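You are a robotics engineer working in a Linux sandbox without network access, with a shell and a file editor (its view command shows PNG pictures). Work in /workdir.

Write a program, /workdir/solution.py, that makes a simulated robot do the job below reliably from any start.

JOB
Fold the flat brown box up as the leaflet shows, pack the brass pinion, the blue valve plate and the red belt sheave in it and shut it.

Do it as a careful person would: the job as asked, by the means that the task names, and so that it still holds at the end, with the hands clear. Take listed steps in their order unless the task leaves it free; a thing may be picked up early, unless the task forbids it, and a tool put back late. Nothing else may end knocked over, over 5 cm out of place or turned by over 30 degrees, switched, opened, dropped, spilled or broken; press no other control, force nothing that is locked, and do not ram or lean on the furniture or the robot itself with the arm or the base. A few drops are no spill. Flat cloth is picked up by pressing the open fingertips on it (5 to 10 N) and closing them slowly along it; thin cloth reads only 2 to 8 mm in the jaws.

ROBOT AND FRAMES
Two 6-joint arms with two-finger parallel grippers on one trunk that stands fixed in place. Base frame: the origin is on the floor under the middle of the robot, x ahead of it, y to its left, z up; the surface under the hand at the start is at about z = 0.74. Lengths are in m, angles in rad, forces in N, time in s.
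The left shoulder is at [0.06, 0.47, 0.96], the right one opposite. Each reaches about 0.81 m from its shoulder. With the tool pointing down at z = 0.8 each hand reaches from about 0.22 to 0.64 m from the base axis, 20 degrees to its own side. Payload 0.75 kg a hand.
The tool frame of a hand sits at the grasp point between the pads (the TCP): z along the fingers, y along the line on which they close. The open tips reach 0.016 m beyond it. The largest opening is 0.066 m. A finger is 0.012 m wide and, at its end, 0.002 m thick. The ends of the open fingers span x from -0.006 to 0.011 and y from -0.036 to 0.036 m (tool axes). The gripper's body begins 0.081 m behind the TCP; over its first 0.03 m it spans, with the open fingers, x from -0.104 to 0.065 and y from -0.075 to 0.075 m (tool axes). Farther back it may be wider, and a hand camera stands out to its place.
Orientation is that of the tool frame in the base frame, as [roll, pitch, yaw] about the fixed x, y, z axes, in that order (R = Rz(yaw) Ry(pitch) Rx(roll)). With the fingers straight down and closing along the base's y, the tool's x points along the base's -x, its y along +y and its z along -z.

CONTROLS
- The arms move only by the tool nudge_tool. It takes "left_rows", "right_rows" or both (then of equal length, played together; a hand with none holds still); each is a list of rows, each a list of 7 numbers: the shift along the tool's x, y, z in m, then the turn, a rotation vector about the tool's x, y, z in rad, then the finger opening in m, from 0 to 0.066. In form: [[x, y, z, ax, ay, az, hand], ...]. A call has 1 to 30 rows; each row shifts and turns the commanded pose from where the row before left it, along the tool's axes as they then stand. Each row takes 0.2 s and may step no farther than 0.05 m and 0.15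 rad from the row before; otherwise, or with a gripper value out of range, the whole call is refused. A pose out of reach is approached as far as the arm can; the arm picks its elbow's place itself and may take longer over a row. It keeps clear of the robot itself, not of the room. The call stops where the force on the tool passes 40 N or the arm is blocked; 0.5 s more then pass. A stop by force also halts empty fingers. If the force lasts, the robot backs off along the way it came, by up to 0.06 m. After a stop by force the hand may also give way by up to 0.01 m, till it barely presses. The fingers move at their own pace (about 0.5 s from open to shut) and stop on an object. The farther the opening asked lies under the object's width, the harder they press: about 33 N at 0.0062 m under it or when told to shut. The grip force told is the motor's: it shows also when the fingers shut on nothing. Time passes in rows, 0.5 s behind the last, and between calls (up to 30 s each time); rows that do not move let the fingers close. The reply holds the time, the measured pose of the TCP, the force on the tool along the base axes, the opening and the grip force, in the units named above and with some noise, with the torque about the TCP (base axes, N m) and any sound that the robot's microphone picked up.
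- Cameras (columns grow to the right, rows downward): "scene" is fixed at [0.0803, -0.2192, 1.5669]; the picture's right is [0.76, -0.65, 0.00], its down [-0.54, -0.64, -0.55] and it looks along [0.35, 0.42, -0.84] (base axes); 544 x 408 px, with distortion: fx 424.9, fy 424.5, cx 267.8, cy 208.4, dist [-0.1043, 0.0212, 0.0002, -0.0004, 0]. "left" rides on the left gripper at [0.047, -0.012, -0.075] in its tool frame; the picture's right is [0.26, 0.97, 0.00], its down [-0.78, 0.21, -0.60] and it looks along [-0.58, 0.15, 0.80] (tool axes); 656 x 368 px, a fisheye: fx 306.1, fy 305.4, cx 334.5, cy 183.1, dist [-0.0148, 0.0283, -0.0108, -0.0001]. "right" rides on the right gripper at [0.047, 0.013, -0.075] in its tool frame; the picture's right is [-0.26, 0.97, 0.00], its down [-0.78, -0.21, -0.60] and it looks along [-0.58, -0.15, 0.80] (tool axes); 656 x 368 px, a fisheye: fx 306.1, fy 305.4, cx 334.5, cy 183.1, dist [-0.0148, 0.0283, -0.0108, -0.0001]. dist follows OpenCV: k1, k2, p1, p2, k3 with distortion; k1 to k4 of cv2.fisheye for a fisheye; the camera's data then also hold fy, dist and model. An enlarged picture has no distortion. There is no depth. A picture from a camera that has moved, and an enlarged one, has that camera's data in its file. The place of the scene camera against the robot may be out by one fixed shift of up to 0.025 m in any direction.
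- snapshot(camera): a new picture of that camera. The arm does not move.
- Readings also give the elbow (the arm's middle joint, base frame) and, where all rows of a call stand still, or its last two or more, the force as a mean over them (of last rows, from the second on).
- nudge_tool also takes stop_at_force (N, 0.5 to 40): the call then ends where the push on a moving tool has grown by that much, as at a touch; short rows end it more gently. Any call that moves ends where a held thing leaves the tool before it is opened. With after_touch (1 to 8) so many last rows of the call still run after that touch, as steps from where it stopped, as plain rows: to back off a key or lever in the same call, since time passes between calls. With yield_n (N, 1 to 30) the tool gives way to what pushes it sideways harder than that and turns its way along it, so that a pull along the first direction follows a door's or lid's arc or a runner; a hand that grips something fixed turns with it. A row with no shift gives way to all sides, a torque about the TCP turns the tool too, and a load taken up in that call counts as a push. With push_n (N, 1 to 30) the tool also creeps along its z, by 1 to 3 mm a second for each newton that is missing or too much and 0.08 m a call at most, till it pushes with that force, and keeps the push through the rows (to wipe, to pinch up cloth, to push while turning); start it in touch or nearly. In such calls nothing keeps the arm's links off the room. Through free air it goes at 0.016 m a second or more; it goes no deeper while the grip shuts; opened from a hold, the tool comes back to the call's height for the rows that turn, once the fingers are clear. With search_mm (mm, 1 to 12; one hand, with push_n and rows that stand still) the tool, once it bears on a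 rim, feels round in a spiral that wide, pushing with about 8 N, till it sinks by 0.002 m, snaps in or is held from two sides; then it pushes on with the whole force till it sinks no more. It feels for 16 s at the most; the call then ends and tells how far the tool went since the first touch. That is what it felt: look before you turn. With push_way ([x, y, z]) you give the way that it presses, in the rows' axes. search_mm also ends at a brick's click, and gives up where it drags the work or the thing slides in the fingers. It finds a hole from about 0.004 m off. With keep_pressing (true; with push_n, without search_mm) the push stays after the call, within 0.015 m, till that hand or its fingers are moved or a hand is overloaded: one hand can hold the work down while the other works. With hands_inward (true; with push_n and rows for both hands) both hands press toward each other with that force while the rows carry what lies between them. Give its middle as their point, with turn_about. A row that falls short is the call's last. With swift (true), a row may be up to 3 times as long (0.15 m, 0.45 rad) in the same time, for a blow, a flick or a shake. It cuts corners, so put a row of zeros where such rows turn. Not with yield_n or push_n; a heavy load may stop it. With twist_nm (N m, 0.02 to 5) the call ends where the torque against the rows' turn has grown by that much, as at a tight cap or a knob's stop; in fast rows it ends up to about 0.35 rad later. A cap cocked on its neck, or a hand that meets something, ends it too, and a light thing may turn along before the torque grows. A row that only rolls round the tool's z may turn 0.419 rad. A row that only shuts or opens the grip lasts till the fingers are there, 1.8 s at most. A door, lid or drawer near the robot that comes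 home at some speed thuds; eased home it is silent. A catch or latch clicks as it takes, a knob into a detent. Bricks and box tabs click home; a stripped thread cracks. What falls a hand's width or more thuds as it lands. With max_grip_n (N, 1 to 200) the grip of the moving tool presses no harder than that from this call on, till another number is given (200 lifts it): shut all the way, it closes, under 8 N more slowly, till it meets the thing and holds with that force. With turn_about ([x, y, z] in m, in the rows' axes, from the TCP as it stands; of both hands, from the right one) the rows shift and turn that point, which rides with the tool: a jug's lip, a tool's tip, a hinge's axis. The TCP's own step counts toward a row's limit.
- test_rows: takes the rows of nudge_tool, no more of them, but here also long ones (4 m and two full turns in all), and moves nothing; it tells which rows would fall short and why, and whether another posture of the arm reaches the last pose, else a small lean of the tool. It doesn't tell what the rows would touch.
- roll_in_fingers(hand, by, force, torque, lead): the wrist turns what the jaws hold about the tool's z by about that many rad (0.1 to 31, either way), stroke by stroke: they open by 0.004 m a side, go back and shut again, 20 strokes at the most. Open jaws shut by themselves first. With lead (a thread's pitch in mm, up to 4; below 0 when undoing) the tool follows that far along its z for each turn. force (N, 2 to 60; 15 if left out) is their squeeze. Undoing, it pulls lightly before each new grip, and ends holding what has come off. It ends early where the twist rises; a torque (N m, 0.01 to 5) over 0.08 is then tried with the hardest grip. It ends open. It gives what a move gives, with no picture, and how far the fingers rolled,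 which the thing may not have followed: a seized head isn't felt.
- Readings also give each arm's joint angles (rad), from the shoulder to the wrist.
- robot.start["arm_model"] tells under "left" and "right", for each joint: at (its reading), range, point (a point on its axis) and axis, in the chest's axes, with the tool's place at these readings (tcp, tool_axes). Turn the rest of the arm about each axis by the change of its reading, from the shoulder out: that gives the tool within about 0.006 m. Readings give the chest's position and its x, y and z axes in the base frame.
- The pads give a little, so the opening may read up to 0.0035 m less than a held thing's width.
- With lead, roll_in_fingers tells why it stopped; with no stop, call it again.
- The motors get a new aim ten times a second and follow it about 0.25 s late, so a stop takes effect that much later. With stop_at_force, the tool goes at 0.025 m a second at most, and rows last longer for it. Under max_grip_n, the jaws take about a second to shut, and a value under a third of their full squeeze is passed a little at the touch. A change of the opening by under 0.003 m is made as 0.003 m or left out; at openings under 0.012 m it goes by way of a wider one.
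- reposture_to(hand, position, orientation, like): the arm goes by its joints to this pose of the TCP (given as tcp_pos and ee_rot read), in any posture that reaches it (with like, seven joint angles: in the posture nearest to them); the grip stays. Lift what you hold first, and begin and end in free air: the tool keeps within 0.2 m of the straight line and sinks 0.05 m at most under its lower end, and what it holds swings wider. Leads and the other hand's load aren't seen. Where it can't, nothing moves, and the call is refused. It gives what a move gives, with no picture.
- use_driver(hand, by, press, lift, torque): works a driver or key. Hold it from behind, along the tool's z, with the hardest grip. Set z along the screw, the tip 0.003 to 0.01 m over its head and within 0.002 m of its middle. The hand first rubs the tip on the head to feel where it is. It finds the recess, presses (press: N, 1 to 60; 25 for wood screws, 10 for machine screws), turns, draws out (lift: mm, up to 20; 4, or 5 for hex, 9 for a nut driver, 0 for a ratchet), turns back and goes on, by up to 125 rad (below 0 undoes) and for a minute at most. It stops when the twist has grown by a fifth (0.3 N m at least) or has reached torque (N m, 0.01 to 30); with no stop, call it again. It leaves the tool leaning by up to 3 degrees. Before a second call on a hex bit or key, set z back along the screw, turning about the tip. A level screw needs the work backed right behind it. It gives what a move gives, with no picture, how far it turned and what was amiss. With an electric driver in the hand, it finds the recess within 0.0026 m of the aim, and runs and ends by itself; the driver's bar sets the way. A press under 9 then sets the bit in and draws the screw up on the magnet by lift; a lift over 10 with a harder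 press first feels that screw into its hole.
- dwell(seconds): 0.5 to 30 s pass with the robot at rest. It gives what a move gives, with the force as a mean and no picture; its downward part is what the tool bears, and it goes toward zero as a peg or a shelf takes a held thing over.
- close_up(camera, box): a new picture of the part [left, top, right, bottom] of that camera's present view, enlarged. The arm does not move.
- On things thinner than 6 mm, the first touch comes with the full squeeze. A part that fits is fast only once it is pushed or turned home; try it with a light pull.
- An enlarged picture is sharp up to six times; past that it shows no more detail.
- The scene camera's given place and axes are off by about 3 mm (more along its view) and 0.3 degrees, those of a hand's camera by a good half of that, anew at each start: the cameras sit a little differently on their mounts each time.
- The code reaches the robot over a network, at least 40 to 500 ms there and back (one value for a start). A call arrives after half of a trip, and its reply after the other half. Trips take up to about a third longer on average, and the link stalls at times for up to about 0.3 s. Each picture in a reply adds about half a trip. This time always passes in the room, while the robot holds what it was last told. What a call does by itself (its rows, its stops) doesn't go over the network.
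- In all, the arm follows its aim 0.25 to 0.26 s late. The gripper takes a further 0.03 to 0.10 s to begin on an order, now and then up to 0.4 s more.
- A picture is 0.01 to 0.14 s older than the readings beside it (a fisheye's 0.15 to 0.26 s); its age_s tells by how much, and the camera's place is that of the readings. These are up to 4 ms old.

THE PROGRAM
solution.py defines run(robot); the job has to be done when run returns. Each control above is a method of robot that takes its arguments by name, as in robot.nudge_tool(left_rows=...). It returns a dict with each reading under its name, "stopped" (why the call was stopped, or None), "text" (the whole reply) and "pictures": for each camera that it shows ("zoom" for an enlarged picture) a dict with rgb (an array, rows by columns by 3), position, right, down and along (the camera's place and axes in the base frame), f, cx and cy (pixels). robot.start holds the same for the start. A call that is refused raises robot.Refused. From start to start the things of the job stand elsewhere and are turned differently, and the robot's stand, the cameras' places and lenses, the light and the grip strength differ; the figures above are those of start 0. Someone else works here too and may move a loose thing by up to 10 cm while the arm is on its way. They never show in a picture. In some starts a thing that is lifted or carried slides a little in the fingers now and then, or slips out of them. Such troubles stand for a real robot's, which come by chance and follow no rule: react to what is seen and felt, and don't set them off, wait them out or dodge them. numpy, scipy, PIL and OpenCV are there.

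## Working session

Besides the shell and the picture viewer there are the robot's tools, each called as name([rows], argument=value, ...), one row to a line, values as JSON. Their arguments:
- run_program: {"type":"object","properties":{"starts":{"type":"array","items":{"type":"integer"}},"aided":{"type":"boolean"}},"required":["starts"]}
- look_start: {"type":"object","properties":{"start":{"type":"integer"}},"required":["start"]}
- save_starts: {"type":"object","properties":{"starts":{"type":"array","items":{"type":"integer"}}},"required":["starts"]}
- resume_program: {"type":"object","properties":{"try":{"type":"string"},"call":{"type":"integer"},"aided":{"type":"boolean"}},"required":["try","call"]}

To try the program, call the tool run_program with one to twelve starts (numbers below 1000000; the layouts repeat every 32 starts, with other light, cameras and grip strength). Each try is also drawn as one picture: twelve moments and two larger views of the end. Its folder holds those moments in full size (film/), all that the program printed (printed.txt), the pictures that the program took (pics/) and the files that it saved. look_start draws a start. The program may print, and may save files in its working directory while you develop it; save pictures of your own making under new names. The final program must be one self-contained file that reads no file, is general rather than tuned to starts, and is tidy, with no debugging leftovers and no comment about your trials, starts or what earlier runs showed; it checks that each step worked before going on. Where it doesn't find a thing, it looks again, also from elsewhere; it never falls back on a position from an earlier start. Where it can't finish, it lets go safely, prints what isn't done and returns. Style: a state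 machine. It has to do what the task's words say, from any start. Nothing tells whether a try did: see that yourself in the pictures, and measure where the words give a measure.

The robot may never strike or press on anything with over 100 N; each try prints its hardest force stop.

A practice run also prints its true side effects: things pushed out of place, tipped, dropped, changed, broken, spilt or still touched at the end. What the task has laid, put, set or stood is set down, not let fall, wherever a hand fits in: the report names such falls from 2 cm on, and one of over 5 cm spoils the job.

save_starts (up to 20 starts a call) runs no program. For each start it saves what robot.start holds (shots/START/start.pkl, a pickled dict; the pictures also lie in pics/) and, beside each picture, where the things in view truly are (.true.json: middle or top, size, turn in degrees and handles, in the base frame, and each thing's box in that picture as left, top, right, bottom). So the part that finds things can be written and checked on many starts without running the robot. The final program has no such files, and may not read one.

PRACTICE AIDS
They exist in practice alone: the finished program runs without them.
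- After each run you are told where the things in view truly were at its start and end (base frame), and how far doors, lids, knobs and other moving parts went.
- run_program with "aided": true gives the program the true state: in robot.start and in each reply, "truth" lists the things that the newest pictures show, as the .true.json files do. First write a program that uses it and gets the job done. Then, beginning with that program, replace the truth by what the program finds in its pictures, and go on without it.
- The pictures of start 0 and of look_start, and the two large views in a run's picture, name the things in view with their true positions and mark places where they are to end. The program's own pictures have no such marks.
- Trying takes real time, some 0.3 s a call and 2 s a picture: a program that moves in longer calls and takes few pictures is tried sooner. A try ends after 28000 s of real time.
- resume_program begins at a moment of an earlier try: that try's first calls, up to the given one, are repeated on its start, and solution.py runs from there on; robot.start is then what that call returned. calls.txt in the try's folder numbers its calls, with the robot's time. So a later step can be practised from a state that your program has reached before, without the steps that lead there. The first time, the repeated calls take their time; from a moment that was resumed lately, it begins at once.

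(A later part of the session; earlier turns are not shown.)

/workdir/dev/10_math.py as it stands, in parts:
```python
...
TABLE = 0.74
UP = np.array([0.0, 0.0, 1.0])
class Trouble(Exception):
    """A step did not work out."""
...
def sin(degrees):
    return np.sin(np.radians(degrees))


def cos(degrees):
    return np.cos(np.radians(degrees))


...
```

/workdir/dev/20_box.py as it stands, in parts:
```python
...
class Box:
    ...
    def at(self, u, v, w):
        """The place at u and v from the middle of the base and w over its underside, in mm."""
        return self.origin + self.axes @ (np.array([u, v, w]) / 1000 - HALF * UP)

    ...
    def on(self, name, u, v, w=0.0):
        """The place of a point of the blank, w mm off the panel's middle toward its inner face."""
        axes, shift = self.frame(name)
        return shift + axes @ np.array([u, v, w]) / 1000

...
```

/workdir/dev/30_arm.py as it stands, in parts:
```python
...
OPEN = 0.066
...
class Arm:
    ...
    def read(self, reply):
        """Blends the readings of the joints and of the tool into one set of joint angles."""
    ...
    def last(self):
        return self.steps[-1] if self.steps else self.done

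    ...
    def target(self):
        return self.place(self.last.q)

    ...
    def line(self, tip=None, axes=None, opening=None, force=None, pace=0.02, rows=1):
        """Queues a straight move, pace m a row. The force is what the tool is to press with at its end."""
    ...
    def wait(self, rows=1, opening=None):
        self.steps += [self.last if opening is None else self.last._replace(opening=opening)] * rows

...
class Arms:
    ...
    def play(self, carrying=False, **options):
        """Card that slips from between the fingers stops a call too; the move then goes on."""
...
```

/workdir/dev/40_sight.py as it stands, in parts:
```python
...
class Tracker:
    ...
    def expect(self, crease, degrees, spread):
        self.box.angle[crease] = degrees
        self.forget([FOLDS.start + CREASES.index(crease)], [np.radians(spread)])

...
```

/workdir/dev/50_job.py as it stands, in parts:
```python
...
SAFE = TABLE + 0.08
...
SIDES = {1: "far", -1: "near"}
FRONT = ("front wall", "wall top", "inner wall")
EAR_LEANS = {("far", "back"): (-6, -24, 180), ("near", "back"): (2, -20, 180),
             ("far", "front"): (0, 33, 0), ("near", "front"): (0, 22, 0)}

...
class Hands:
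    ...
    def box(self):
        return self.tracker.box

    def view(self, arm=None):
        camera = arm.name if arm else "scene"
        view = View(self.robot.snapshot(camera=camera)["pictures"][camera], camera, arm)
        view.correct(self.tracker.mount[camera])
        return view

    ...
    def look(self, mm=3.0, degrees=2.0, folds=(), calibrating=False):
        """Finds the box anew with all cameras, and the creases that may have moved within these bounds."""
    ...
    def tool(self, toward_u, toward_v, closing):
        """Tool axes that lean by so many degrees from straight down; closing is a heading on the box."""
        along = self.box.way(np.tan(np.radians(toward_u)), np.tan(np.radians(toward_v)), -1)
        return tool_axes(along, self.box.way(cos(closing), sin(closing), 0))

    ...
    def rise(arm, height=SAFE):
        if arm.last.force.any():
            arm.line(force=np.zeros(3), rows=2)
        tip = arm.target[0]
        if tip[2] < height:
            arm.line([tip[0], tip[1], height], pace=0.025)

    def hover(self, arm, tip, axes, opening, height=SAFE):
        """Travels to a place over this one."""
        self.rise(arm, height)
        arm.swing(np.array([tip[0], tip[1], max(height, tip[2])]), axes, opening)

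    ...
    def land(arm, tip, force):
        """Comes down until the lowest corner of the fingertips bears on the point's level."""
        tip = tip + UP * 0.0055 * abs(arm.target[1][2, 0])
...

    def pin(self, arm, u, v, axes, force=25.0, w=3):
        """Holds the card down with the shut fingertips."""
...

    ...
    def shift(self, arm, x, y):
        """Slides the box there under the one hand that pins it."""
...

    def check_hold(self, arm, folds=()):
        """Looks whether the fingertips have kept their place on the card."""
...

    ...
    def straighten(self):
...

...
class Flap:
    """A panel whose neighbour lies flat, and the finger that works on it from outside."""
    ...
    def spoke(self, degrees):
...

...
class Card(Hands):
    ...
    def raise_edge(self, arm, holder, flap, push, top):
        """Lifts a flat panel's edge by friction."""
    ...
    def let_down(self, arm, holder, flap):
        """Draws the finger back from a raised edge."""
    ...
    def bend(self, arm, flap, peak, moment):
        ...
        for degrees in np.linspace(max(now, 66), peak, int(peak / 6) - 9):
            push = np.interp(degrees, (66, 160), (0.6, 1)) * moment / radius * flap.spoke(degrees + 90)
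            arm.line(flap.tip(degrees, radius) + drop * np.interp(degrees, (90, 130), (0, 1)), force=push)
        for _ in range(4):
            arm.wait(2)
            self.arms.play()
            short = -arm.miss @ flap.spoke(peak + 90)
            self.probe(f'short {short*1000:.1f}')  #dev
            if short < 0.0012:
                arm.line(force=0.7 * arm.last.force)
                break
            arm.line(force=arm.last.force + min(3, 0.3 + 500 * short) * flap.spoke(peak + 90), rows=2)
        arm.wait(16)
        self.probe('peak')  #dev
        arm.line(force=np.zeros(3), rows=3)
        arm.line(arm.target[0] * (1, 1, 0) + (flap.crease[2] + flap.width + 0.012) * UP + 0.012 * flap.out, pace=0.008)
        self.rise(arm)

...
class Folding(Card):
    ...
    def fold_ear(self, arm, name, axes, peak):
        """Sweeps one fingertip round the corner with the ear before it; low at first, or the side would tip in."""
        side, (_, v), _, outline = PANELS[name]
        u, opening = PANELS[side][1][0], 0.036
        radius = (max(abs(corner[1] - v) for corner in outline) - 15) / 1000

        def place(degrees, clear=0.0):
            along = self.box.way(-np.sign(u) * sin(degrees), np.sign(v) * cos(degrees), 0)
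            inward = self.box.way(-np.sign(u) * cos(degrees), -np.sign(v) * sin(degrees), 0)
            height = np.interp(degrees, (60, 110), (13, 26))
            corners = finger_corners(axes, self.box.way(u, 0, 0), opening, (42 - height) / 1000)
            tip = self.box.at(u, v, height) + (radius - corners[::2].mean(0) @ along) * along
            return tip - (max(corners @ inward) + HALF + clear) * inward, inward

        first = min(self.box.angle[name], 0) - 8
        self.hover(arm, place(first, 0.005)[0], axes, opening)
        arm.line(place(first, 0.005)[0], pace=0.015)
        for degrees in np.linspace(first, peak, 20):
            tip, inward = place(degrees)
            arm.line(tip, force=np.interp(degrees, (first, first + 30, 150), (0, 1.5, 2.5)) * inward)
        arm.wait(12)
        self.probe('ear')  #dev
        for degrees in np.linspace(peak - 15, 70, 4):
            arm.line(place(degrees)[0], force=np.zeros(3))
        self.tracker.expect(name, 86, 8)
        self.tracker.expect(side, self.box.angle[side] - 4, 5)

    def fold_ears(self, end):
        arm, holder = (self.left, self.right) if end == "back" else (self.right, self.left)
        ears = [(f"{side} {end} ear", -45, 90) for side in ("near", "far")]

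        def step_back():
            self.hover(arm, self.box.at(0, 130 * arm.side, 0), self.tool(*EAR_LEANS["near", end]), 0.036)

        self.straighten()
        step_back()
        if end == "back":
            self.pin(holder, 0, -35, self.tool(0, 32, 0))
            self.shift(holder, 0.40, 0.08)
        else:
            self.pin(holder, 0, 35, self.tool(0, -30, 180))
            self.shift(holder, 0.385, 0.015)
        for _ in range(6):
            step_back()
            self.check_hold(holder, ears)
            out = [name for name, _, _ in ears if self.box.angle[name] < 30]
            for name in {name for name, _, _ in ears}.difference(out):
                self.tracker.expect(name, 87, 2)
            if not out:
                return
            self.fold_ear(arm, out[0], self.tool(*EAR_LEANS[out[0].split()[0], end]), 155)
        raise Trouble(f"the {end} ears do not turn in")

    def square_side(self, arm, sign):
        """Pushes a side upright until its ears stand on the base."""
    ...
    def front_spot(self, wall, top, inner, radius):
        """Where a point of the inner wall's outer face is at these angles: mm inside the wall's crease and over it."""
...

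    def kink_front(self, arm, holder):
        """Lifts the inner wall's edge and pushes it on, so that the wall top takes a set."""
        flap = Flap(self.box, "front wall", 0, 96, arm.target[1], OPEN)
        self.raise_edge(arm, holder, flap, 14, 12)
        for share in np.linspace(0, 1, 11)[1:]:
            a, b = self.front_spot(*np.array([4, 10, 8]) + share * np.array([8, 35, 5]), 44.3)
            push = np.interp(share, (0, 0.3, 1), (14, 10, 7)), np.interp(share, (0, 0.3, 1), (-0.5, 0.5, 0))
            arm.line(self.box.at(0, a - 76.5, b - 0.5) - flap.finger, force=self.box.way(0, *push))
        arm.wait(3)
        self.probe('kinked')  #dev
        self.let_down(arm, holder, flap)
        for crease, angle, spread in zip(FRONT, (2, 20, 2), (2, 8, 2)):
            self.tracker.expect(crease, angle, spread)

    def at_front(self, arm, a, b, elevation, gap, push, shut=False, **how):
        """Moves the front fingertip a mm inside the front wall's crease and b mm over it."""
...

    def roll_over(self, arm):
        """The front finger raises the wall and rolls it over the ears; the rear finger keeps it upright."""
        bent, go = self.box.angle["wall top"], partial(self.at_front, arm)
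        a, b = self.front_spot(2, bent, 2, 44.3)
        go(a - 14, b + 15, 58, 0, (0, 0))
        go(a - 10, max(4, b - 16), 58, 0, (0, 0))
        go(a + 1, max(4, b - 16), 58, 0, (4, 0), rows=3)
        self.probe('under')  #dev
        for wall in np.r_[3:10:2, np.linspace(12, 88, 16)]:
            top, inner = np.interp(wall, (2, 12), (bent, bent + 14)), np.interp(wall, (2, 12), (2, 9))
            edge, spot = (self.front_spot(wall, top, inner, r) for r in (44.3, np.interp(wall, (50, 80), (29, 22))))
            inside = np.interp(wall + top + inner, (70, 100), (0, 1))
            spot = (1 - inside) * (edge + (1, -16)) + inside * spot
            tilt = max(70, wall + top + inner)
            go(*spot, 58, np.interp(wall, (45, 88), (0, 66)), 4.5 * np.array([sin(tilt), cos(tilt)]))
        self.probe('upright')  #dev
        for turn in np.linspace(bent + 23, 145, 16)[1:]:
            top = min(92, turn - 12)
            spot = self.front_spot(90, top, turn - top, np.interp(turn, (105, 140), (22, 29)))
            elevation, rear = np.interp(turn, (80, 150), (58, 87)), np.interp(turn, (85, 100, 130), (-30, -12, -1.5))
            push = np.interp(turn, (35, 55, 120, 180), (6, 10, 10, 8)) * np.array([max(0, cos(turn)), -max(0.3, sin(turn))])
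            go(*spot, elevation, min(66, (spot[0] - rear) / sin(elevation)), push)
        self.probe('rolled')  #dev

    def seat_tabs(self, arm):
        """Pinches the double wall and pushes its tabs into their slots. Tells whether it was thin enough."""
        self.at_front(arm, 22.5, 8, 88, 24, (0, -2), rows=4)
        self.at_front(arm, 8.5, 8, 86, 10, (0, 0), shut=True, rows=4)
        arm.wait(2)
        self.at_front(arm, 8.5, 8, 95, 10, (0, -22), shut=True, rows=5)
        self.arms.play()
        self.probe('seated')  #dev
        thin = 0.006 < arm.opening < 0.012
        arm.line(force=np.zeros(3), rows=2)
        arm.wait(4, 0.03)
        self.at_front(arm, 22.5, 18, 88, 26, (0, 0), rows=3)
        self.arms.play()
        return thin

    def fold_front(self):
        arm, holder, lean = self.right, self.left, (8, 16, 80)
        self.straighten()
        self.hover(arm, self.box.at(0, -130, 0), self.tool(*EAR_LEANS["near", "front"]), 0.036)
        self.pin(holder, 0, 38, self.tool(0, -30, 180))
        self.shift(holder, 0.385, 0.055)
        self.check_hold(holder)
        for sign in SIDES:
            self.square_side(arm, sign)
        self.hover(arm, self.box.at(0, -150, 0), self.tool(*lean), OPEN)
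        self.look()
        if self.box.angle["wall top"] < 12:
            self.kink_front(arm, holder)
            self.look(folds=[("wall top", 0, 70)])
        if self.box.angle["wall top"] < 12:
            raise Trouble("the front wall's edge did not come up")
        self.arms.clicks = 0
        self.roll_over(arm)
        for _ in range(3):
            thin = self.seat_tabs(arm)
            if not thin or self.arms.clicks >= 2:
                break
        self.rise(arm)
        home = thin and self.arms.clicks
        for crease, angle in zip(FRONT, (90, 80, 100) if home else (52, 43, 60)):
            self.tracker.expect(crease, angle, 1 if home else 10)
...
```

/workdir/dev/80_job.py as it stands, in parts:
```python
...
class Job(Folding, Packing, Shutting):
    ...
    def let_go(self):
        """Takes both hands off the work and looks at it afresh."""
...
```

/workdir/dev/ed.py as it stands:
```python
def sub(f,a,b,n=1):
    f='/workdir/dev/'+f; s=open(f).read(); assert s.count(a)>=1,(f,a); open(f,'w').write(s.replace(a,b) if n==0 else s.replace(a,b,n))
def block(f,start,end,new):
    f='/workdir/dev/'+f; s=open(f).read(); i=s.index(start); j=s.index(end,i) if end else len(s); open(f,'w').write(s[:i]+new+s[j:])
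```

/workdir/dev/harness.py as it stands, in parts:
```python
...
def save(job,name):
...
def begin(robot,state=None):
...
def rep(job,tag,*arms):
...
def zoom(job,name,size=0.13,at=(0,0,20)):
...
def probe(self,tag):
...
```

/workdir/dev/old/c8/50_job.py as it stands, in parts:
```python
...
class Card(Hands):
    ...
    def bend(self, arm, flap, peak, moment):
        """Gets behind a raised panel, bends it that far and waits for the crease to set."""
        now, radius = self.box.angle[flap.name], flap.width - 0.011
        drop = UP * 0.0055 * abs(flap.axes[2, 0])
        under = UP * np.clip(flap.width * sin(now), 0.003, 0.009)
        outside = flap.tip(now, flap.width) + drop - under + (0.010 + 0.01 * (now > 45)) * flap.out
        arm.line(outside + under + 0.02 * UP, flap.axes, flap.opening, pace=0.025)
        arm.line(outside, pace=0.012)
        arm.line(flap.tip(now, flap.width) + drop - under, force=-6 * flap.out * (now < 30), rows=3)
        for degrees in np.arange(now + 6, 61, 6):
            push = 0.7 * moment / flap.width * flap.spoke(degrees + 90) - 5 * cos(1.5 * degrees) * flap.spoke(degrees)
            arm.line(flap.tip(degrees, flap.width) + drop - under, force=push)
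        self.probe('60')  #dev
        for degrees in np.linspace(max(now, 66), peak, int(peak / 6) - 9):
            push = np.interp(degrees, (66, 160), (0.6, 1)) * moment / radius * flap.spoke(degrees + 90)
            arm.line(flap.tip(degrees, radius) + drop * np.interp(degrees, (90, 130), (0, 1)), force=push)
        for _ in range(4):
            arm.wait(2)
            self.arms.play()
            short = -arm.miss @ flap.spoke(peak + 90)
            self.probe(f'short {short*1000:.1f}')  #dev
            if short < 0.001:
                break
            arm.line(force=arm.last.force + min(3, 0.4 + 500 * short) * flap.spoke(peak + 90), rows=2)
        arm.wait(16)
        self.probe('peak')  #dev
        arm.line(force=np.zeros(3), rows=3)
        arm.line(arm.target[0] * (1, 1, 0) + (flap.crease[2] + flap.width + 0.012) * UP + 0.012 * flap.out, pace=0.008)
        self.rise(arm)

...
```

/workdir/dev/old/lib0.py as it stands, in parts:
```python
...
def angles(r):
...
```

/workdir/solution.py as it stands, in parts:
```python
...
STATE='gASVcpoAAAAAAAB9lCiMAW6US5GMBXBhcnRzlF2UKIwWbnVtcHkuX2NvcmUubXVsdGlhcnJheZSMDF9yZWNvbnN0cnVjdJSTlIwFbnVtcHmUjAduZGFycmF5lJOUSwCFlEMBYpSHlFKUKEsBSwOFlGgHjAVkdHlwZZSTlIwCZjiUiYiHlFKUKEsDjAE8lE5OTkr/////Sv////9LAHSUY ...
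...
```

```bash
cd /workdir && dev/out 075
```

```text
look 149 [363, 32, 82] m0.06 t=262 d[1 2]0 @[0.384, 0.049]0
look 154 [326, 92, 139] m0.08 t=275 d[0 2]0 @[0.384, 0.049]0 fS=87/88 nS=90/90
## call 154 pre real 549
   pushed fS=87 nS=90 fFE=83 nFE=89 fBE=83 nBE=89 @=[0.384, 0.049]0 | r [-1 -140  8] e[-6 1 -2] F[-6 -22  6] g65.9
   lifted FW=2 WT=13 IW=12 | r [-1 -135  31] e[-5 4 0] F[-3 -16 -2] g66.1
   kinked FW=0 IW=-1 | r [-5 -94 71] e[-10 16  6] F[-5 -8 1] g65.9
look 161 [309, 95, 135] m0.07 t=287 d[0 2]0 @[0.384, 0.049]0 WT=14/11 IW=-1/2
```

```bash
cd /workdir && tail -3 runs/075_start6/calls.txt; dev/mk runs/075_start6/state_154_pre.pkl <<'E'
PROBE=['under','upright','rolled']
def shot(j,name):
    for a in (j.right,): cv2.imwrite(f's_{j.robot.n:03d}_{name}.png',np.asarray(j.view(a).picture['rgb'])[...,::-1])
    zoom(j,name,0.09,(0,-60,20))
def run(robot):
    j=begin(robot,STATE); self=j
    arm, holder = self.right, self.left
    flap = Flap(self.box, "front wall", 0, 96, arm.target[1], OPEN)
    self.raise_edge(arm, holder, flap, 14, 12)
    self.arms.play(); rep(j,'l12',arm)
    for share in np.linspace(0, 1, 7)[1:]:
        ang=np.array([4, 10, 8]) + share * np.array([4, 26, 5])
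        a, b = self.front_spot(*ang, 44.3)
        arm.line(self.box.at(0, a - 76.5, b - 0.5) - flap.finger, force=-13*flap.spoke(ang.sum()-20))
    arm.wait(1); self.arms.play(); rep(j,'k',arm)
    self.let_down(arm, holder, flap)
    for crease, angle, spread in zip(FRONT, (2, 14, 2), (4, 8, 2)): self.tracker.expect(crease, angle, spread)
    self.look(folds=[("wall top", 0, 70)])
    self.roll_over(arm)
    save(j,'rolled')
    self.at_front(arm, 22.5, 8, 88, 24, (0, -2), rows=4)
    self.arms.play(); rep(j,'24',arm); shot(j,'24')
    for g in (20,16,12,8,4):
        self.at_front(arm, max(g,10)-1.5, 8, 87, max(g,10), (0, 0), rows=2)
        arm.steps=[s._replace(opening=g/1000) for s in arm.steps]
        self.arms.play(); rep(j,str(g),arm)
    shot(j,'shut')
E
```

```text
159 287.1 s close_up
160 287.4 s snapshot
161 287.6 s snapshot
```

resume_program(try="075_start6", call=154, aided=true)

```text
start 6: the program ran to its end; ended at 305 s after 19 calls; force stops 0; side effects: sb box is still touched; sb box front is still touched; sb box inner is still touched; picture: runs/076_start6/film.png
truly, at the start (base frame, m): flat brown box middle [0.382, 0.317, 0.741], turned 2.0 degrees; brass pinion middle [0.418, 0.002, 0.749], turned 59.0 degrees; flat brown box inside top [0.382, 0.319, 0.743], turned 2.0 degrees; blue valve plate middle [0.515, 0.026, 0.749], turned 59.0 degrees; red belt sheave middle [0.465, -0.183, 0.749], turned -172.0 degrees; flat brown box right side middle [0.497, 0.321, 0.741], turned to 0.0 degrees (shut 90.0, open 0.0); flat brown box back wall middle [0.379, 0.417, 0.741], turned to -0.0 degrees (shut 90.0, open 0.0); flat brown box inner wall middle [0.388, 0.167, 0.741], turned to 0.0 degrees (shut 90.0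, open 0.0); flat brown box right back ear middle [0.493, 0.42, 0.741], turned to 0.0 degrees (shut 90.0, open 0.0); flat brown box front wall middle [0.386, 0.218, 0.741], turned to -0.0 degrees (shut 90.0, open 0.0); flat brown box right front ear middle [0.5, 0.22, 0.741], turned to -0.0 degrees (shut 90.0, open 0.0); flat brown box wall top middle [0.387, 0.192, 0.741], turned to -0.0 degrees (shut 90.0, open 0.0); flat brown box left side middle [0.268, 0.313, 0.741], turned to 0.0 degrees (shut 90.0, open 0.0); flat brown box left back ear middle [0.265, 0.412, 0.741], turned to 0.0 degrees (shut 90.0, open 0.0); flat brown box lid middle [0.376, 0.511, 0.741], turned to 0.0 degrees (shut 90.0, open 0.0); flat brown box left front ear middle [0.272, 0.212, 0.741], turned to -0.0 degrees (shut 90.0, open 0.0)
truly, at the end (base frame, m): flat brown box middle [0.384, 0.05, 0.741], turned 0.0 degrees; brass pinion middle [0.351, -0.236, 0.749], turned 46.0 degrees; flat brown box inside top [0.384, 0.051, 0.743], turned 0.0 degrees; blue valve plate middle [0.554, -0.231, 0.749], turned 25.0 degrees; red belt sheave middle [0.454, -0.233, 0.749], turned -177.0 degrees; flat brown box inner wall middle [0.384, -0.016, 0.766], turned to 88.1 degrees (shut 90.0, open 0.0); flat brown box front wall middle [0.384, -0.027, 0.764], turned to 88.6 degrees (shut 90.0, open 0.0); flat brown box wall top middle [0.384, -0.025, 0.787], turned to 79.3 degrees (shut 90.0, open 0.0); flat brown box back wall middle [0.384, 0.149, 0.742], turned to 0.1 degrees (shut 90.0, open 0.0); flat brown box right front ear middle [0.447, -0.024, 0.764], turned to 89.5 degrees (shut 90.0, open 0.0); flat brown box left front ear middle [0.321, -0.024, 0.764], turned to 89.5 degrees (shut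 90.0, open 0.0); flat brown box right back ear middle [0.45, 0.126, 0.764], turned to 83.2 degrees (shut 90.0, open 0.0); flat brown box left back ear middle [0.318, 0.124, 0.764], turned to 88.6 degrees (shut 90.0, open 0.0); flat brown box right side middle [0.475, 0.05, 0.764], turned to 89.9 degrees (shut 90.0, open 0.0); flat brown box left side middle [0.292, 0.05, 0.764], turned to 90.2 degrees (shut 90.0, open 0.0); flat brown box lid middle [0.384, 0.243, 0.742], turned to -0.1 degrees (shut 90.0, open 0.0)
truly, parts that move: flat brown box right side turns from 90 (shut) to 0 (open) degrees: 0 at the start, 0 to 90 on the way, 89.9 at the end; flat brown box back wall turns from 90 (shut) to 0 (open) degrees: -0 at the start, -0 to 0.1 on the way, 0.1 at the end; flat brown box inner wall turns from 90 (shut) to 0 (open) degrees: 0 at the start, 0 to 88.1 on the way, 88.1 at the end; flat brown box right back ear turns from 90 (shut) to 0 (open) degrees: 0 at the start, 0 to 83.4 on the way, 83.2 at the end; flat brown box front wall turns from 90 (shut) to 0 (open) degrees: -0 at the start, -0 to 88.6 on the way, 88.6 at the end; flat brown box right front ear turns from 90 (shut) to 0 (open) degrees: -0 at the start, -0 to 89.5 on the way, 89.5 at the end; flat brown box wall top turns from 90 (shut) to 0 (open) degrees: -0 at the start, -0.1 to 97.6 on the way, 79.3 at the end; flat brown box left side turns from 90 (shut) to 0 (open) degrees: 0 at the start, 0 to 90.2 on the way, 90.2 at the end
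```

```bash
cd /workdir && dev/out 076; ls runs/076*/*.png
```

```text
   l12 fS=87 nS=90 fFE=83 nFE=89 fBE=83 nBE=89 FW=2 WT=12 IW=12 @=[0.384, 0.049]0 | r [-1 -136  30] e[-5 4 0] F[-3 -17 -2] g66.1
   k WT=17 IW=2 | r [-10 -105  54] e[-15 15 -3] F[-5 -6 2] g65.9
look 160 [324, 95, 130] m0.07 t=285 d[0 2]0 @[0.384, 0.049]0 WT=17/17 IW=2/2
   under FW=0 WT=14 | r [-3 -169  4] e[-3 0 -2] F[-9 -14  6] g0.0
   upright fS=85 fFE=89 FW=85 WT=38 IW=11 | r [-3 -85 56] e[-3 6 3] F[-4 -6 5] g65.9
   rolled fS=90 FW=88 WT=97 IW=47 | r [-1 -65 19] e[-1 0 -3] F[-8 -11  6] g26.4
## call 163 rolled real 101
   24 IW=58 | r [3 -66 11] e[3 0 2] F[-9 -12  8] g24.6
   20 IW=62 | r [3 -67 11] e[3 1 2] F[5 6 0] g21.8
   16 WT=88 IW=75 | r [3 -68 11] e[3 2 2] F[7 10 -1] g19.0
   12 WT=82 IW=83 | r [3 -69 11] e[3 3 2] F[7 11 -2] g17.1
   8 WT=80 IW=86 | r [3 -69 11] e[3 4 2] F[7 10 -3] g16.3
   4 IW=88 | r [3 -69 11] e[3 4 2] F[7 10 -2] g16.2
runs/076_start6/film.png
runs/076_start6/s_164_24.png
runs/076_start6/s_171_shut.png
runs/076_start6/z_166_24.png
runs/076_start6/z_173_shut.png
```

```bash
cd /workdir && python3 - <<'E'
import cv2,numpy as np
d='runs/076_start6/'
ims=[cv2.imread(d+f) for f in ('s_164_24.png','s_171_shut.png')]
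ims=[cv2.resize(i[0:260,200:460],None,fx=2.6,fy=2.6,interpolation=cv2.INTER_CUBIC) for i in ims]
cv2.imwrite('/tmp/m.png',np.hstack(ims))
E
```

```text
(no output)
```

View /tmp/m.png

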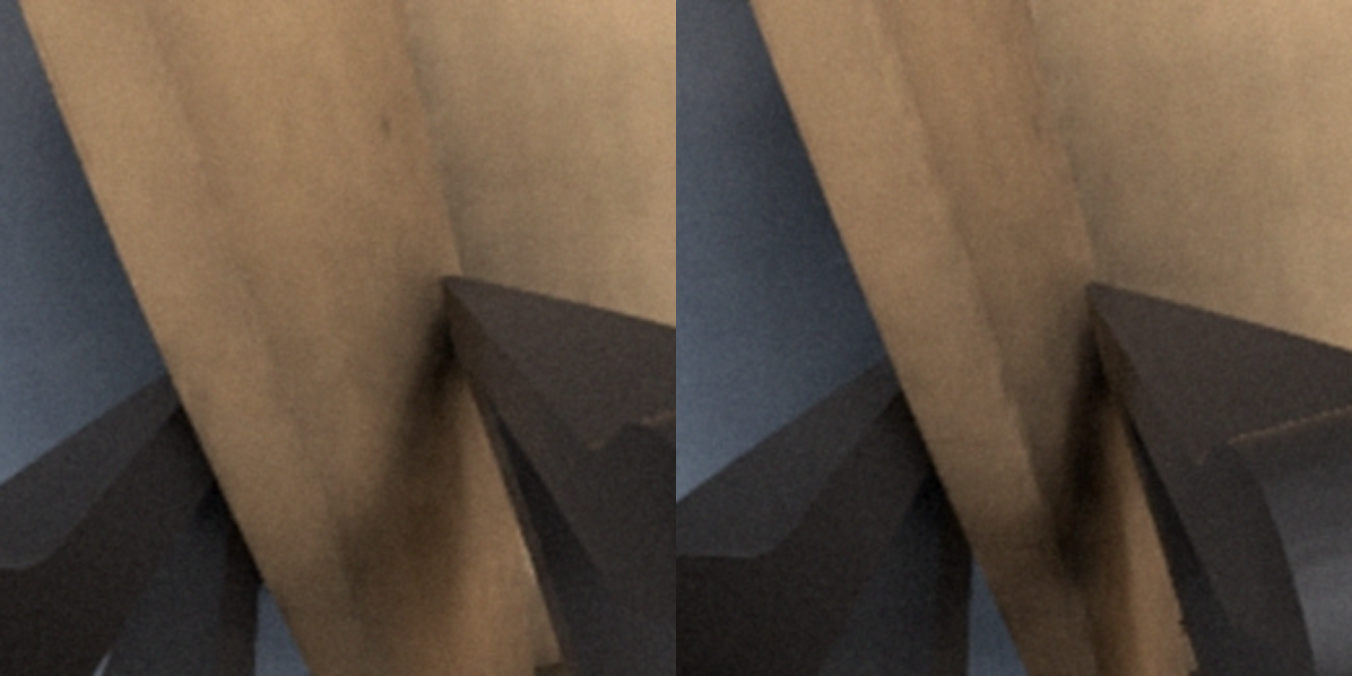

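```bash
cd /workdir && dev/mk runs/076_start6/state_163_rolled.pkl <<'E'
def run(robot):
    j=begin(robot,STATE); self=j
    arm, holder = self.right, self.left
    def P(t): self.arms.play(); rep(j,t,arm)
    self.at_front(arm, 22.5, 9, 90, 24, (0, -2), rows=4); P('24')
    self.at_front(arm, 12, 9, 88, 14, (0, 0), shut=True, rows=3); P('shut')
    self.at_front(arm, 10, 11, 82, 12, (0, 1), shut=True, rows=3); P('82')
    self.at_front(arm, 7, 11, 76, 10, (0, 1), shut=True, rows=3); P('76')
    self.at_front(arm, 6, 12, 70, 10, (0, 1), shut=True, rows=3); P('70')
    self.at_front(arm, 8.5, 9, 88, 10, (0, -3), shut=True, rows=5); P('88')
    self.at_front(arm, 8.5, 8, 95, 10, (0, -10), shut=True, rows=3); P('95')
    arm.line(force=np.zeros(3), rows=2)
    arm.wait(4, 0.03); P('open')
    self.rise(arm)
    self.hover(arm, self.box.at(0,-70,48), self.tool(0,8,90), 0.0)
    self.land(arm, self.box.at(0,-70,48), 20); P('press')
    self.rise(arm); P('up')
E
```

```text
(no output)
```

resume_program(try="076_start6", call=163, aided=true)

```text
start 6: the program ran to its end; ended at 313 s after 10 calls; force stops 0; side effects: sb box is still touched; picture: runs/077_start6/film.png
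truly, at the start (base frame, m): flat brown box middle [0.382, 0.317, 0.741], turned 2.0 degrees; brass pinion middle [0.418, 0.002, 0.749], turned 59.0 degrees; flat brown box inside top [0.382, 0.319, 0.743], turned 2.0 degrees; blue valve plate middle [0.515, 0.026, 0.749], turned 59.0 degrees; red belt sheave middle [0.465, -0.183, 0.749], turned -172.0 degrees; flat brown box right side middle [0.497, 0.321, 0.741], turned to 0.0 degrees (shut 90.0, open 0.0); flat brown box back wall middle [0.379, 0.417, 0.741], turned to -0.0 degrees (shut 90.0, open 0.0); flat brown box inner wall middle [0.388, 0.167, 0.741], turned to 0.0 degrees (shut 90.0, open 0.0); flat brown box right back ear middle [0.493, 0.42, 0.741], turned to 0.0 degrees (shut 90.0, open 0.0); flat brown box front wall middle [0.386, 0.218, 0.741], turned to -0.0 degrees (shut 90.0, open 0.0); flat brown box right front ear middle [0.5, 0.22, 0.741], turned to -0.0 degrees (shut 90.0, open 0.0); flat brown box wall top middle [0.387, 0.192, 0.741], turned to -0.0 degrees (shut 90.0, open 0.0); flat brown box left side middle [0.268, 0.313, 0.741], turned to 0.0 degrees (shut 90.0, open 0.0); flat brown box left back ear middle [0.265, 0.412, 0.741], turned to 0.0 degrees (shut 90.0, open 0.0); flat brown box lid middle [0.376, 0.511, 0.741], turned to 0.0 degrees (shut 90.0, open 0.0); flat brown box left front ear middle [0.272, 0.212, 0.741], turned to -0.0 degrees (shut 90.0, open 0.0)
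truly, at the end (base frame, m): flat brown box middle [0.383, 0.049, 0.741], turned 0.0 degrees; brass pinion middle [0.351, -0.236, 0.749], turned 46.0 degrees; flat brown box inside top [0.383, 0.051, 0.743], turned 0.0 degrees; blue valve plate middle [0.554, -0.231, 0.749], turned 25.0 degrees; red belt sheave middle [0.454, -0.233, 0.749], turned -177.0 degrees; flat brown box wall top middle [0.383, -0.024, 0.787], turned to 88.7 degrees (shut 90.0, open 0.0); flat brown box back wall middle [0.383, 0.148, 0.742], turned to 0.0 degrees (shut 90.0, open 0.0); flat brown box right back ear middle [0.45, 0.125, 0.764], turned to 83.2 degrees (shut 90.0, open 0.0); flat brown box inner wall middle [0.383, -0.021, 0.765], turned to 90.4 degrees (shut 90.0, open 0.0); flat brown box left back ear middle [0.317, 0.123, 0.764], turned to 88.6 degrees (shut 90.0, open 0.0); flat brown box front wall middle [0.383, -0.028, 0.764], turned to 89.3 degrees (shut 90.0, open 0.0); flat brown box right front ear middle [0.446, -0.025, 0.764], turned to 89.6 degrees (shut 90.0, open 0.0); flat brown box left front ear middle [0.32, -0.024, 0.764], turned to 89.6 degrees (shut 90.0, open 0.0); flat brown box right side middle [0.475, 0.049, 0.764], turned to 89.2 degrees (shut 90.0, open 0.0); flat brown box left side middle [0.292, 0.05, 0.764], turned to 90.2 degrees (shut 90.0, open 0.0); flat brown box lid middle [0.384, 0.242, 0.742], turned to -0.1 degrees (shut 90.0, open 0.0)
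truly, parts that move: flat brown box right side turns from 90 (shut) to 0 (open) degrees: 0 at the start, 0 to 90 on the way, 89.2 at the end; flat brown box back wall turns from 90 (shut) to 0 (open) degrees: -0 at the start, -0 to 0.1 on the way, 0 at the end; flat brown box inner wall turns from 90 (shut) to 0 (open) degrees: 0 at the start, 0 to 109.9 on the way, 90.4 at the end; flat brown box right back ear turns from 90 (shut) to 0 (open) degrees: 0 at the start, 0 to 83.3 on the way, 83.2 at the end; flat brown box front wall turns from 90 (shut) to 0 (open) degrees: -0 at the start, -0 to 90.5 on the way, 89.3 at the end; flat brown box right front ear turns from 90 (shut) to 0 (open) degrees: -0 at the start, -0 to 90 on the way, 89.6 at the end; flat brown box wall top turns from 90 (shut) to 0 (open) degrees: -0 at the start, -0.1 to 97.6 on the way, 88.7 at the end; flat brown box left side turns from 90 (shut) to 0 (open) degrees: 0 at the start, 0 to 90.2 on the way, 90.2 at the end
```

```bash
cd /workdir && dev/out 077
```

```text
   24 fS=90 nS=90 fFE=90 nFE=90 fBE=83 nBE=89 FW=89 WT=98 IW=57 @=[0.384, 0.05]0 | r [2 -66 13] e[2 0 2] F[-9 -13  9] g24.6
   shut WT=80 IW=86 | r [3 -69 13] e[3 2 3] F[6 9 -1] g16.3
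   82 WT=70 IW=110 | r [2 -72 13] e[2 0 1] F[7 9 -1] g9.4
   76 WT=68 IW=108 | r [3 -71 13] e[3 3 1] F[9 14 -4] g12.6
   70 WT=64 IW=105 | r [3 -70 13] e[3 5 1] F[12 16 -7] g16.2
   88 WT=72 IW=108 | r [1 -73 12] e[1 0 1] F[-8 -10  9] g8.3
   HEARD 170 click, click
   95 WT=79 IW=101 | r [1 -74 11] e[1 -1 1] F[-10 -12 16] g9.0
   open  | r [3 -71 11] e[3 1 1] F[-2 -3 -3] g30.1
   press WT=89 IW=90 | r [0 -70 45] e[0 0 -3] F[-2 -1 20] g0.0
   up  | r [2 -70 77] e[2 0 -3] F[1 1 -5] g0.0
```

```bash
cd /workdir && python3 - <<'E'
exec(open('dev/ed.py').read())
block('50_job.py','''        for share in np.linspace(0, 1, 11)[1:]:
            a, b = self.front_spot''','''        self.probe('kinked')''','''        for angles in np.linspace((3, 12, 11), (1, 40, 14), 10)[1:]:
            a, b = self.front_spot(*angles, 44.3)
            arm.line(self.box.at(0, a - 76.5, b + 0.5) - flap.finger, force=-13 * flap.spoke(angles.sum() - 20))
        arm.wait(3)
''')
sub('50_job.py','zip(FRONT, (2, 20, 2), (2, 8, 2))','zip(FRONT, (1, 16, 1), (4, 8, 2))')
block('50_job.py','    def seat_tabs',None,'''    def seat_tabs(self, arm):
        """Pinches the double wall and rocks it, which lifts the tabs over the base and into their slots."""
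        for _ in range(3):
            self.at_front(arm, 22.5, 9, 91, 24, (0, -2), rows=4)
            self.at_front(arm, 12, 9, 90, 14, (0, 0), shut=True, rows=5)
            self.at_front(arm, 9, 11, 79, 11, (0, 1), shut=True, rows=5)
            arm.wait(1)
            self.at_front(arm, 8.5, 9, 88, 10, (0, -3), shut=True, rows=4)
            self.arms.play()
            self.probe('seated')  #dev
            if arm.opening < 0.011:
                break
        thin = 0.006 < arm.opening < 0.011
        if thin:
            self.at_front(arm, 8.5, 8, 95, 10, (0, -12), shut=True, rows=4)
            arm.wait(1)
        arm.line(force=np.zeros(3), rows=2)
        arm.wait(4, 0.03 if thin else OPEN)
        self.rise(arm, SAFE if thin else SAFE + 0.04)
        return thin

    def press_rim(self, arm):
        """Presses the wall top level, at which the tabs click home."""
        self.pin(arm, 0, -70, self.tool(0, 8, 90), 20, 49)
        arm.wait(1)
        self.rise(arm)
        self.arms.play()

    def fold_front(self):
        arm, holder, lean = self.right, self.left, (8, 16, 80)
        self.straighten()
        self.hover(arm, self.box.at(0, -130, 0), self.tool(*EAR_LEANS["near", "front"]), 0.036)
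        self.pin(holder, 0, 38, self.tool(0, -30, 180))
        self.shift(holder, 0.385, 0.055)
        self.check_hold(holder)
        for sign in SIDES:
            self.square_side(arm, sign)
        self.hover(arm, self.box.at(0, -150, 0), self.tool(*lean), OPEN)
        self.look()
        for _ in range(5):
            if self.box.on("inner wall", 0, -172.5)[2] > TABLE + 0.009:
                break
            arm.line(self.box.at(0, -150, 30), self.tool(*lean))
            self.kink_front(arm, holder)
            self.look(folds=[("wall top", 0, 60)])
        else:
            raise Trouble("the front wall's edge does not come up")
        self.arms.clicks = 0
        self.roll_over(arm)
        thin = self.seat_tabs(arm)
        if thin:
            self.press_rim(arm)
        home = thin and self.arms.clicks
        for crease, angle in zip(FRONT, (90, 88, 91) if home else (50, 50, 47)):
            self.tracker.expect(crease, angle, 1 if home else 8)
        self.look()
        if not home:
            raise Trouble("the front wall's tabs did not click home")
''')
E
dev/mk runs/075_start6/state_154_pre.pkl <<'E'
def run(robot):
    j=begin(robot,STATE); self=j
    arm, holder = self.right, self.left
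    for i in range(3):
        arm.line(self.box.at(0, -150, 30), self.tool(8,16,80))
        self.kink_front(arm,holder)
        self.look(folds=[("wall top", 0, 70)])
        if self.box.angle['wall top']>8: break
    self.roll_over(arm)
    self.at_front(arm, 22.5, 9, 91, 24, (0, -2), rows=4)
    self.at_front(arm, 12, 9, 90, 14, (0, 0), shut=True, rows=5)
    arm.wait(4, OPEN)
    self.rise(arm, SAFE+0.04)
    for crease, angle in zip(FRONT, (50, 50, 47)): self.tracker.expect(crease, angle, 8)
    self.look()
    save(j,'sprung')
E
```

```text
(no output)
```

resume_program(try="075_start6", call=154, aided=true)

```text
start 6: the program ran to its end; ended at 302 s after 11 calls; force stops 0; side effects: sb box is still touched; picture: runs/078_start6/film.png
truly, at the start (base frame, m): flat brown box middle [0.382, 0.317, 0.741], turned 2.0 degrees; brass pinion middle [0.418, 0.002, 0.749], turned 59.0 degrees; flat brown box inside top [0.382, 0.319, 0.743], turned 2.0 degrees; blue valve plate middle [0.515, 0.026, 0.749], turned 59.0 degrees; red belt sheave middle [0.465, -0.183, 0.749], turned -172.0 degrees; flat brown box right side middle [0.497, 0.321, 0.741], turned to 0.0 degrees (shut 90.0, open 0.0); flat brown box back wall middle [0.379, 0.417, 0.741], turned to -0.0 degrees (shut 90.0, open 0.0); flat brown box inner wall middle [0.388, 0.167, 0.741], turned to 0.0 degrees (shut 90.0, open 0.0); flat brown box right back ear middle [0.493, 0.42, 0.741], turned to 0.0 degrees (shut 90.0, open 0.0); flat brown box front wall middle [0.386, 0.218, 0.741], turned to -0.0 degrees (shut 90.0, open 0.0); flat brown box right front ear middle [0.5, 0.22, 0.741], turned to -0.0 degrees (shut 90.0, open 0.0); flat brown box wall top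 middle [0.387, 0.192, 0.741], turned to -0.0 degrees (shut 90.0, open 0.0); flat brown box left side middle [0.268, 0.313, 0.741], turned to 0.0 degrees (shut 90.0, open 0.0); flat brown box left back ear middle [0.265, 0.412, 0.741], turned to 0.0 degrees (shut 90.0, open 0.0); flat brown box lid middle [0.376, 0.511, 0.741], turned to 0.0 degrees (shut 90.0, open 0.0); flat brown box left front ear middle [0.272, 0.212, 0.741], turned to -0.0 degrees (shut 90.0, open 0.0)
truly, at the end (base frame, m): flat brown box middle [0.384, 0.05, 0.741], turned 0.0 degrees; brass pinion middle [0.351, -0.236, 0.749], turned 46.0 degrees; flat brown box inside top [0.384, 0.051, 0.743], turned 0.0 degrees; blue valve plate middle [0.554, -0.231, 0.749], turned 25.0 degrees; red belt sheave middle [0.454, -0.233, 0.749], turned -177.0 degrees; flat brown box back wall middle [0.384, 0.149, 0.742], turned to 0.1 degrees (shut 90.0, open 0.0); flat brown box right back ear middle [0.451, 0.126, 0.766], turned to 83.2 degrees (shut 90.0, open 0.0); flat brown box left back ear middle [0.318, 0.123, 0.764], turned to 88.6 degrees (shut 90.0, open 0.0); flat brown box inner wall middle [0.384, -0.04, 0.797], turned to 34.8 degrees (shut 90.0, open 0.0); flat brown box wall top middle [0.384, -0.056, 0.779], turned to 52.3 degrees (shut 90.0, open 0.0); flat brown box right side middle [0.477, 0.05, 0.764], turned to 86.2 degrees (shut 90.0, open 0.0); flat brown box left side middle [0.292, 0.05, 0.764], turned to 90.2 degrees (shut 90.0, open 0.0); flat brown box front wall middle [0.384, -0.042, 0.758], turned to 48.5 degrees (shut 90.0, open 0.0); flat brown box right front ear middle [0.448, -0.027, 0.766], turned to 83.7 degrees (shut 90.0, open 0.0); flat brown box left front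 ear middle [0.321, -0.024, 0.764], turned to 89.1 degrees (shut 90.0, open 0.0); flat brown box lid middle [0.384, 0.243, 0.742], turned to -0.1 degrees (shut 90.0, open 0.0)
truly, parts that move: flat brown box right side turns from 90 (shut) to 0 (open) degrees: 0 at the start, 0 to 90 on the way, 86.2 at the end; flat brown box back wall turns from 90 (shut) to 0 (open) degrees: -0 at the start, -0 to 0.1 on the way, 0.1 at the end; flat brown box inner wall turns from 90 (shut) to 0 (open) degrees: 0 at the start, 0 to 52.9 on the way, 34.8 at the end; flat brown box right back ear turns from 90 (shut) to 0 (open) degrees: 0 at the start, 0 to 83.3 on the way, 83.2 at the end; flat brown box front wall turns from 90 (shut) to 0 (open) degrees: -0 at the start, -0 to 88.5 on the way, 48.5 at the end; flat brown box right front ear turns from 90 (shut) to 0 (open) degrees: -0 at the start, -0 to 89.5 on the way, 83.7 at the end; flat brown box wall top turns from 90 (shut) to 0 (open) degrees: -0 at the start, -0.1 to 97.4 on the way, 52.3 at the end; flat brown box left side turns from 90 (shut) to 0 (open) degrees: 0 at the start, 0 to 90.2 on the way, 90.2 at the end
```

```bash
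cd /workdir && dev/out 078
```

```text
look 159 [325, 92, 127] m0.09 t=285 d[0 2]0 @[0.384, 0.049]0 nBE=89/89 WT=17/19 IW=3/1
   HALT stopped in row 18 (right hand): the held [('left', [-1.0, 3.0, 2.0], 0.0), ('right', [5.0, 6.0, 2.0], 24.0)]
look 165 [293, 92, 187] m0.09 t=302 d[1 2]0 @[0.384, 0.05]0 FW=48/47 WT=52/53 IW=35/34
## call 165 sprung real 71
```

```bash
cd /workdir && python3 - <<'E'
exec(open('dev/ed.py').read())
block('50_job.py','''        bent, go = self.box.angle["wall top"]''','''            top = min(92''','''        go, now = partial(self.at_front, arm), np.array([self.box.angle[crease] for crease in FRONT])

        def behind(angles):
            edge, face = (self.front_spot(*angles, r) for r in (44.3, np.interp(sum(angles), (90, 120), (29, 22))))
            share = np.interp(sum(angles), (70, 100), (0, 1))
            a, b = (1 - share) * (edge + (1, -16)) + share * face
            return a, max(4, b), np.interp(sum(angles), (88, 128), (0, 66))

        a, b, gap = behind(now)
        arm.line(arm.target[0] * (1, 1, 0) + UP * (TABLE + (b + 35) / 1000))
        go(a - 15, b + 30, 58, gap, (0, 0))
        go(a - 11, b, 58, gap, (0, 0))
        go(a, b, 58, gap, (4, 0), rows=3)
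        self.probe('under')  #dev
        for more in np.r_[2:9:2, np.arange(88 - now[0], 9, -5)[::-1]]:
            angles = now + (more, min(14, 1.4 * more), min(7, 0.7 * more))
            a, b, gap = behind(angles)
            tilt = max(70, sum(angles))
            go(a, b, 58, gap, 4.5 * np.array([max(0.5, sin(tilt)), cos(tilt)]))
        self.probe('upright')  #dev
        for turn in np.arange(145, now[1] + now[2] + 23, -6.5)[::-1]:
''')
sub('50_job.py','''        self.hover(arm, self.box.at(0, -130, 0), self.tool(*EAR_LEANS["near", "front"]), 0.036)
        self.pin(holder, 0, 38''','''        self.hover(arm, self.box.at(0, -130, 110), self.tool(*EAR_LEANS["near", "front"]), 0.036)
        self.pin(holder, 0, 38''')
sub('50_job.py','''        for sign in SIDES:
            self.square_side(arm, sign)
        self.hover(arm, self.box.at(0, -150, 0), self.tool(*lean), OPEN)''','''        for sign in SIDES if self.box.angle["front wall"] < 30 else ():
            self.square_side(arm, sign)
        self.hover(arm, self.box.at(0, -150, 100), self.tool(*lean), OPEN)''')
sub('50_job.py','''            if short < 0.0012:
                arm.line(force=0.7 * arm.last.force)
                break''','''            if short < 0.001:
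                arm.line(force=arm.last.force * (0.8 if short < 0 else 1))
                break''')
sub('50_job.py','''self.tool(*EAR_LEANS[out[0].split()[0], end]), 155)''','''self.tool(*EAR_LEANS[side, end]), 170 if side == "far" else 162)''')
sub('50_job.py','''            self.fold_ear(arm, out[0],''','''            side = out[0].split()[0]
            self.fold_ear(arm, out[0],''')
sub('50_job.py','''self.tracker.expect(name, 87, 2)''','''self.tracker.expect(name, 90, 2)''')
sub('50_job.py','''self.tracker.expect(name, 86, 8)''','''self.tracker.expect(name, 90, 8)''')
sub('50_job.py','("far", "front"): (0, 33, 0)','("far", "front"): (3, 32, 0)')
sub('50_job.py','(-6, -24, 180)','(-5, -24, 180)')
E
dev/mk runs/078_start6/state_165_sprung.pkl <<'E'
PROBE=['under','upright','rolled']
def run(robot):
    j=begin(robot,STATE); self=j
    self.let_go()
    self.fold_front()
E
```

```text
(no output)
```

resume_program(try="078_start6", call=165, aided=true)

```text
start 6: the program crashed; ended at 351 s after 23 calls; force stops 0; side effects: sb box is still touched; picture: runs/079_start6/film.png
truly, at the start (base frame, m): flat brown box middle [0.382, 0.317, 0.741], turned 2.0 degrees; brass pinion middle [0.418, 0.002, 0.749], turned 59.0 degrees; flat brown box inside top [0.382, 0.319, 0.743], turned 2.0 degrees; blue valve plate middle [0.515, 0.026, 0.749], turned 59.0 degrees; red belt sheave middle [0.465, -0.183, 0.749], turned -172.0 degrees; flat brown box right side middle [0.497, 0.321, 0.741], turned to 0.0 degrees (shut 90.0, open 0.0); flat brown box back wall middle [0.379, 0.417, 0.741], turned to -0.0 degrees (shut 90.0, open 0.0); flat brown box inner wall middle [0.388, 0.167, 0.741], turned to 0.0 degrees (shut 90.0, open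 0.0); flat brown box right back ear middle [0.493, 0.42, 0.741], turned to 0.0 degrees (shut 90.0, open 0.0); flat brown box front wall middle [0.386, 0.218, 0.741], turned to -0.0 degrees (shut 90.0, open 0.0); flat brown box right front ear middle [0.5, 0.22, 0.741], turned to -0.0 degrees (shut 90.0, open 0.0); flat brown box wall top middle [0.387, 0.192, 0.741], turned to -0.0 degrees (shut 90.0, open 0.0); flat brown box left side middle [0.268, 0.313, 0.741], turned to 0.0 degrees (shut 90.0, open 0.0); flat brown box left back ear middle [0.265, 0.412, 0.741], turned to 0.0 degrees (shut 90.0, open 0.0); flat brown box lid middle [0.376, 0.511, 0.741], turned to 0.0 degrees (shut 90.0, open 0.0); flat brown box left front ear middle [0.272, 0.212, 0.741], turned to -0.0 degrees (shut 90.0, open 0.0)
truly, at the end (base frame, m): flat brown box middle [0.385, 0.05, 0.741], turned 0.0 degrees; brass pinion middle [0.351, -0.236, 0.749], turned 46.0 degrees; flat brown box inside top [0.385, 0.051, 0.743], turned 0.0 degrees; blue valve plate middle [0.554, -0.231, 0.749], turned 25.0 degrees; red belt sheave middle [0.454, -0.233, 0.749], turned -177.0 degrees; flat brown box inner wall middle [0.385, -0.037, 0.794], turned to 64.9 degrees (shut 90.0, open 0.0); flat brown box back wall middle [0.384, 0.149, 0.742], turned to 0.0 degrees (shut 90.0, open 0.0); flat brown box wall top middle [0.385, -0.056, 0.779], turned to 35.7 degrees (shut 90.0, open 0.0); flat brown box left back ear middle [0.318, 0.123, 0.764], turned to 88.5 degrees (shut 90.0, open 0.0); flat brown box right back ear middle [0.452, 0.126, 0.765], turned to 83.2 degrees (shut 90.0, open 0.0); flat brown box front wall middle [0.385, -0.042, 0.759], turned to 49.6 degrees (shut 90.0, open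 0.0); flat brown box right front ear middle [0.449, -0.026, 0.766], turned to 84.4 degrees (shut 90.0, open 0.0); flat brown box left front ear middle [0.322, -0.024, 0.764], turned to 89.1 degrees (shut 90.0, open 0.0); flat brown box left side middle [0.293, 0.049, 0.764], turned to 90.2 degrees (shut 90.0, open 0.0); flat brown box right side middle [0.477, 0.05, 0.764], turned to 86.8 degrees (shut 90.0, open 0.0); flat brown box lid middle [0.384, 0.243, 0.742], turned to -0.1 degrees (shut 90.0, open 0.0)
truly, parts that move: flat brown box right side turns from 90 (shut) to 0 (open) degrees: 0 at the start, 0 to 92.2 on the way, 86.8 at the end; flat brown box back wall turns from 90 (shut) to 0 (open) degrees: -0 at the start, -0 to 0.1 on the way, 0 at the end; flat brown box inner wall turns from 90 (shut) to 0 (open) degrees: 0 at the start, 0 to 119.1 on the way, 64.9 at the end; flat brown box right back ear turns from 90 (shut) to 0 (open) degrees: 0 at the start, 0 to 83.3 on the way, 83.2 at the end; flat brown box front wall turns from 90 (shut) to 0 (open) degrees: -0 at the start, -0 to 91.1 on the way, 49.6 at the end; flat brown box right front ear turns from 90 (shut) to 0 (open) degrees: -0 at the start, -0 to 108 on the way, 84.4 at the end; flat brown box wall top turns from 90 (shut) to 0 (open) degrees: -0 at the start, -0.1 to 97.4 on the way, 35.7 at the end; flat brown box left side turns from 90 (shut) to 0 (open) degrees: 0 at the start, 0 to 90.6 on the way, 90.2 at the end
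Traceback (most recent call last):
  File "solution.py", line 1816, in run
    self.fold_front()
    ~~~~~~~~~~~~~~~^^
  File "solution.py", line 1257, in fold_front
    raise Trouble("the front wall's tabs did not click home")
<run_path>.Trouble: the front wall's tabs did not click home
```

```bash
cd /workdir && dev/out 079
```

```text
look 170 [411, 431, 428] m0.00 t=310 d[1 2]0 @[0.384, 0.05]0
look 175 [295, 92, 160] m0.08 t=321 d[1 2]0 @[0.384, 0.049]0
look 179 [286, 93, 145] m0.08 t=325 d[1 2]0 @[0.384, 0.049]0
   under fS=86 nS=90 fFE=84 nFE=89 fBE=83 nBE=89 FW=52 WT=52 IW=35 @=[0.384, 0.049]0 | r [-5 -110  43] e[-5 10 3] F[-6 -5 2] g65.9
   upright fS=90 fFE=108 FW=79 WT=68 IW=42 | r [-5 -75 26] e[-5 4 -2] F[-5 -6 5] g65.9
   rolled fS=92 fFE=103 FW=90 WT=5 IW=119 | r [-3 -62 30] e[-3 3 8] F[-10 -13 17] g31.0
   seated fFE=101 nFE=99 WT=25 IW=106 | r [-2 -64 33] e[-2 9 23] F[-13 -19 25] g23.8
   seated fS=89 fFE=90 nFE=90 WT=67 IW=113 | r [-2 -72  7] e[-2 1 -3] F[-7 -8 3] g8.2
look 188 [304, 93, 131] m0.10 t=350 d[0 1]1 @[0.385, 0.05]0 WT=36/51 IW=65/43
```

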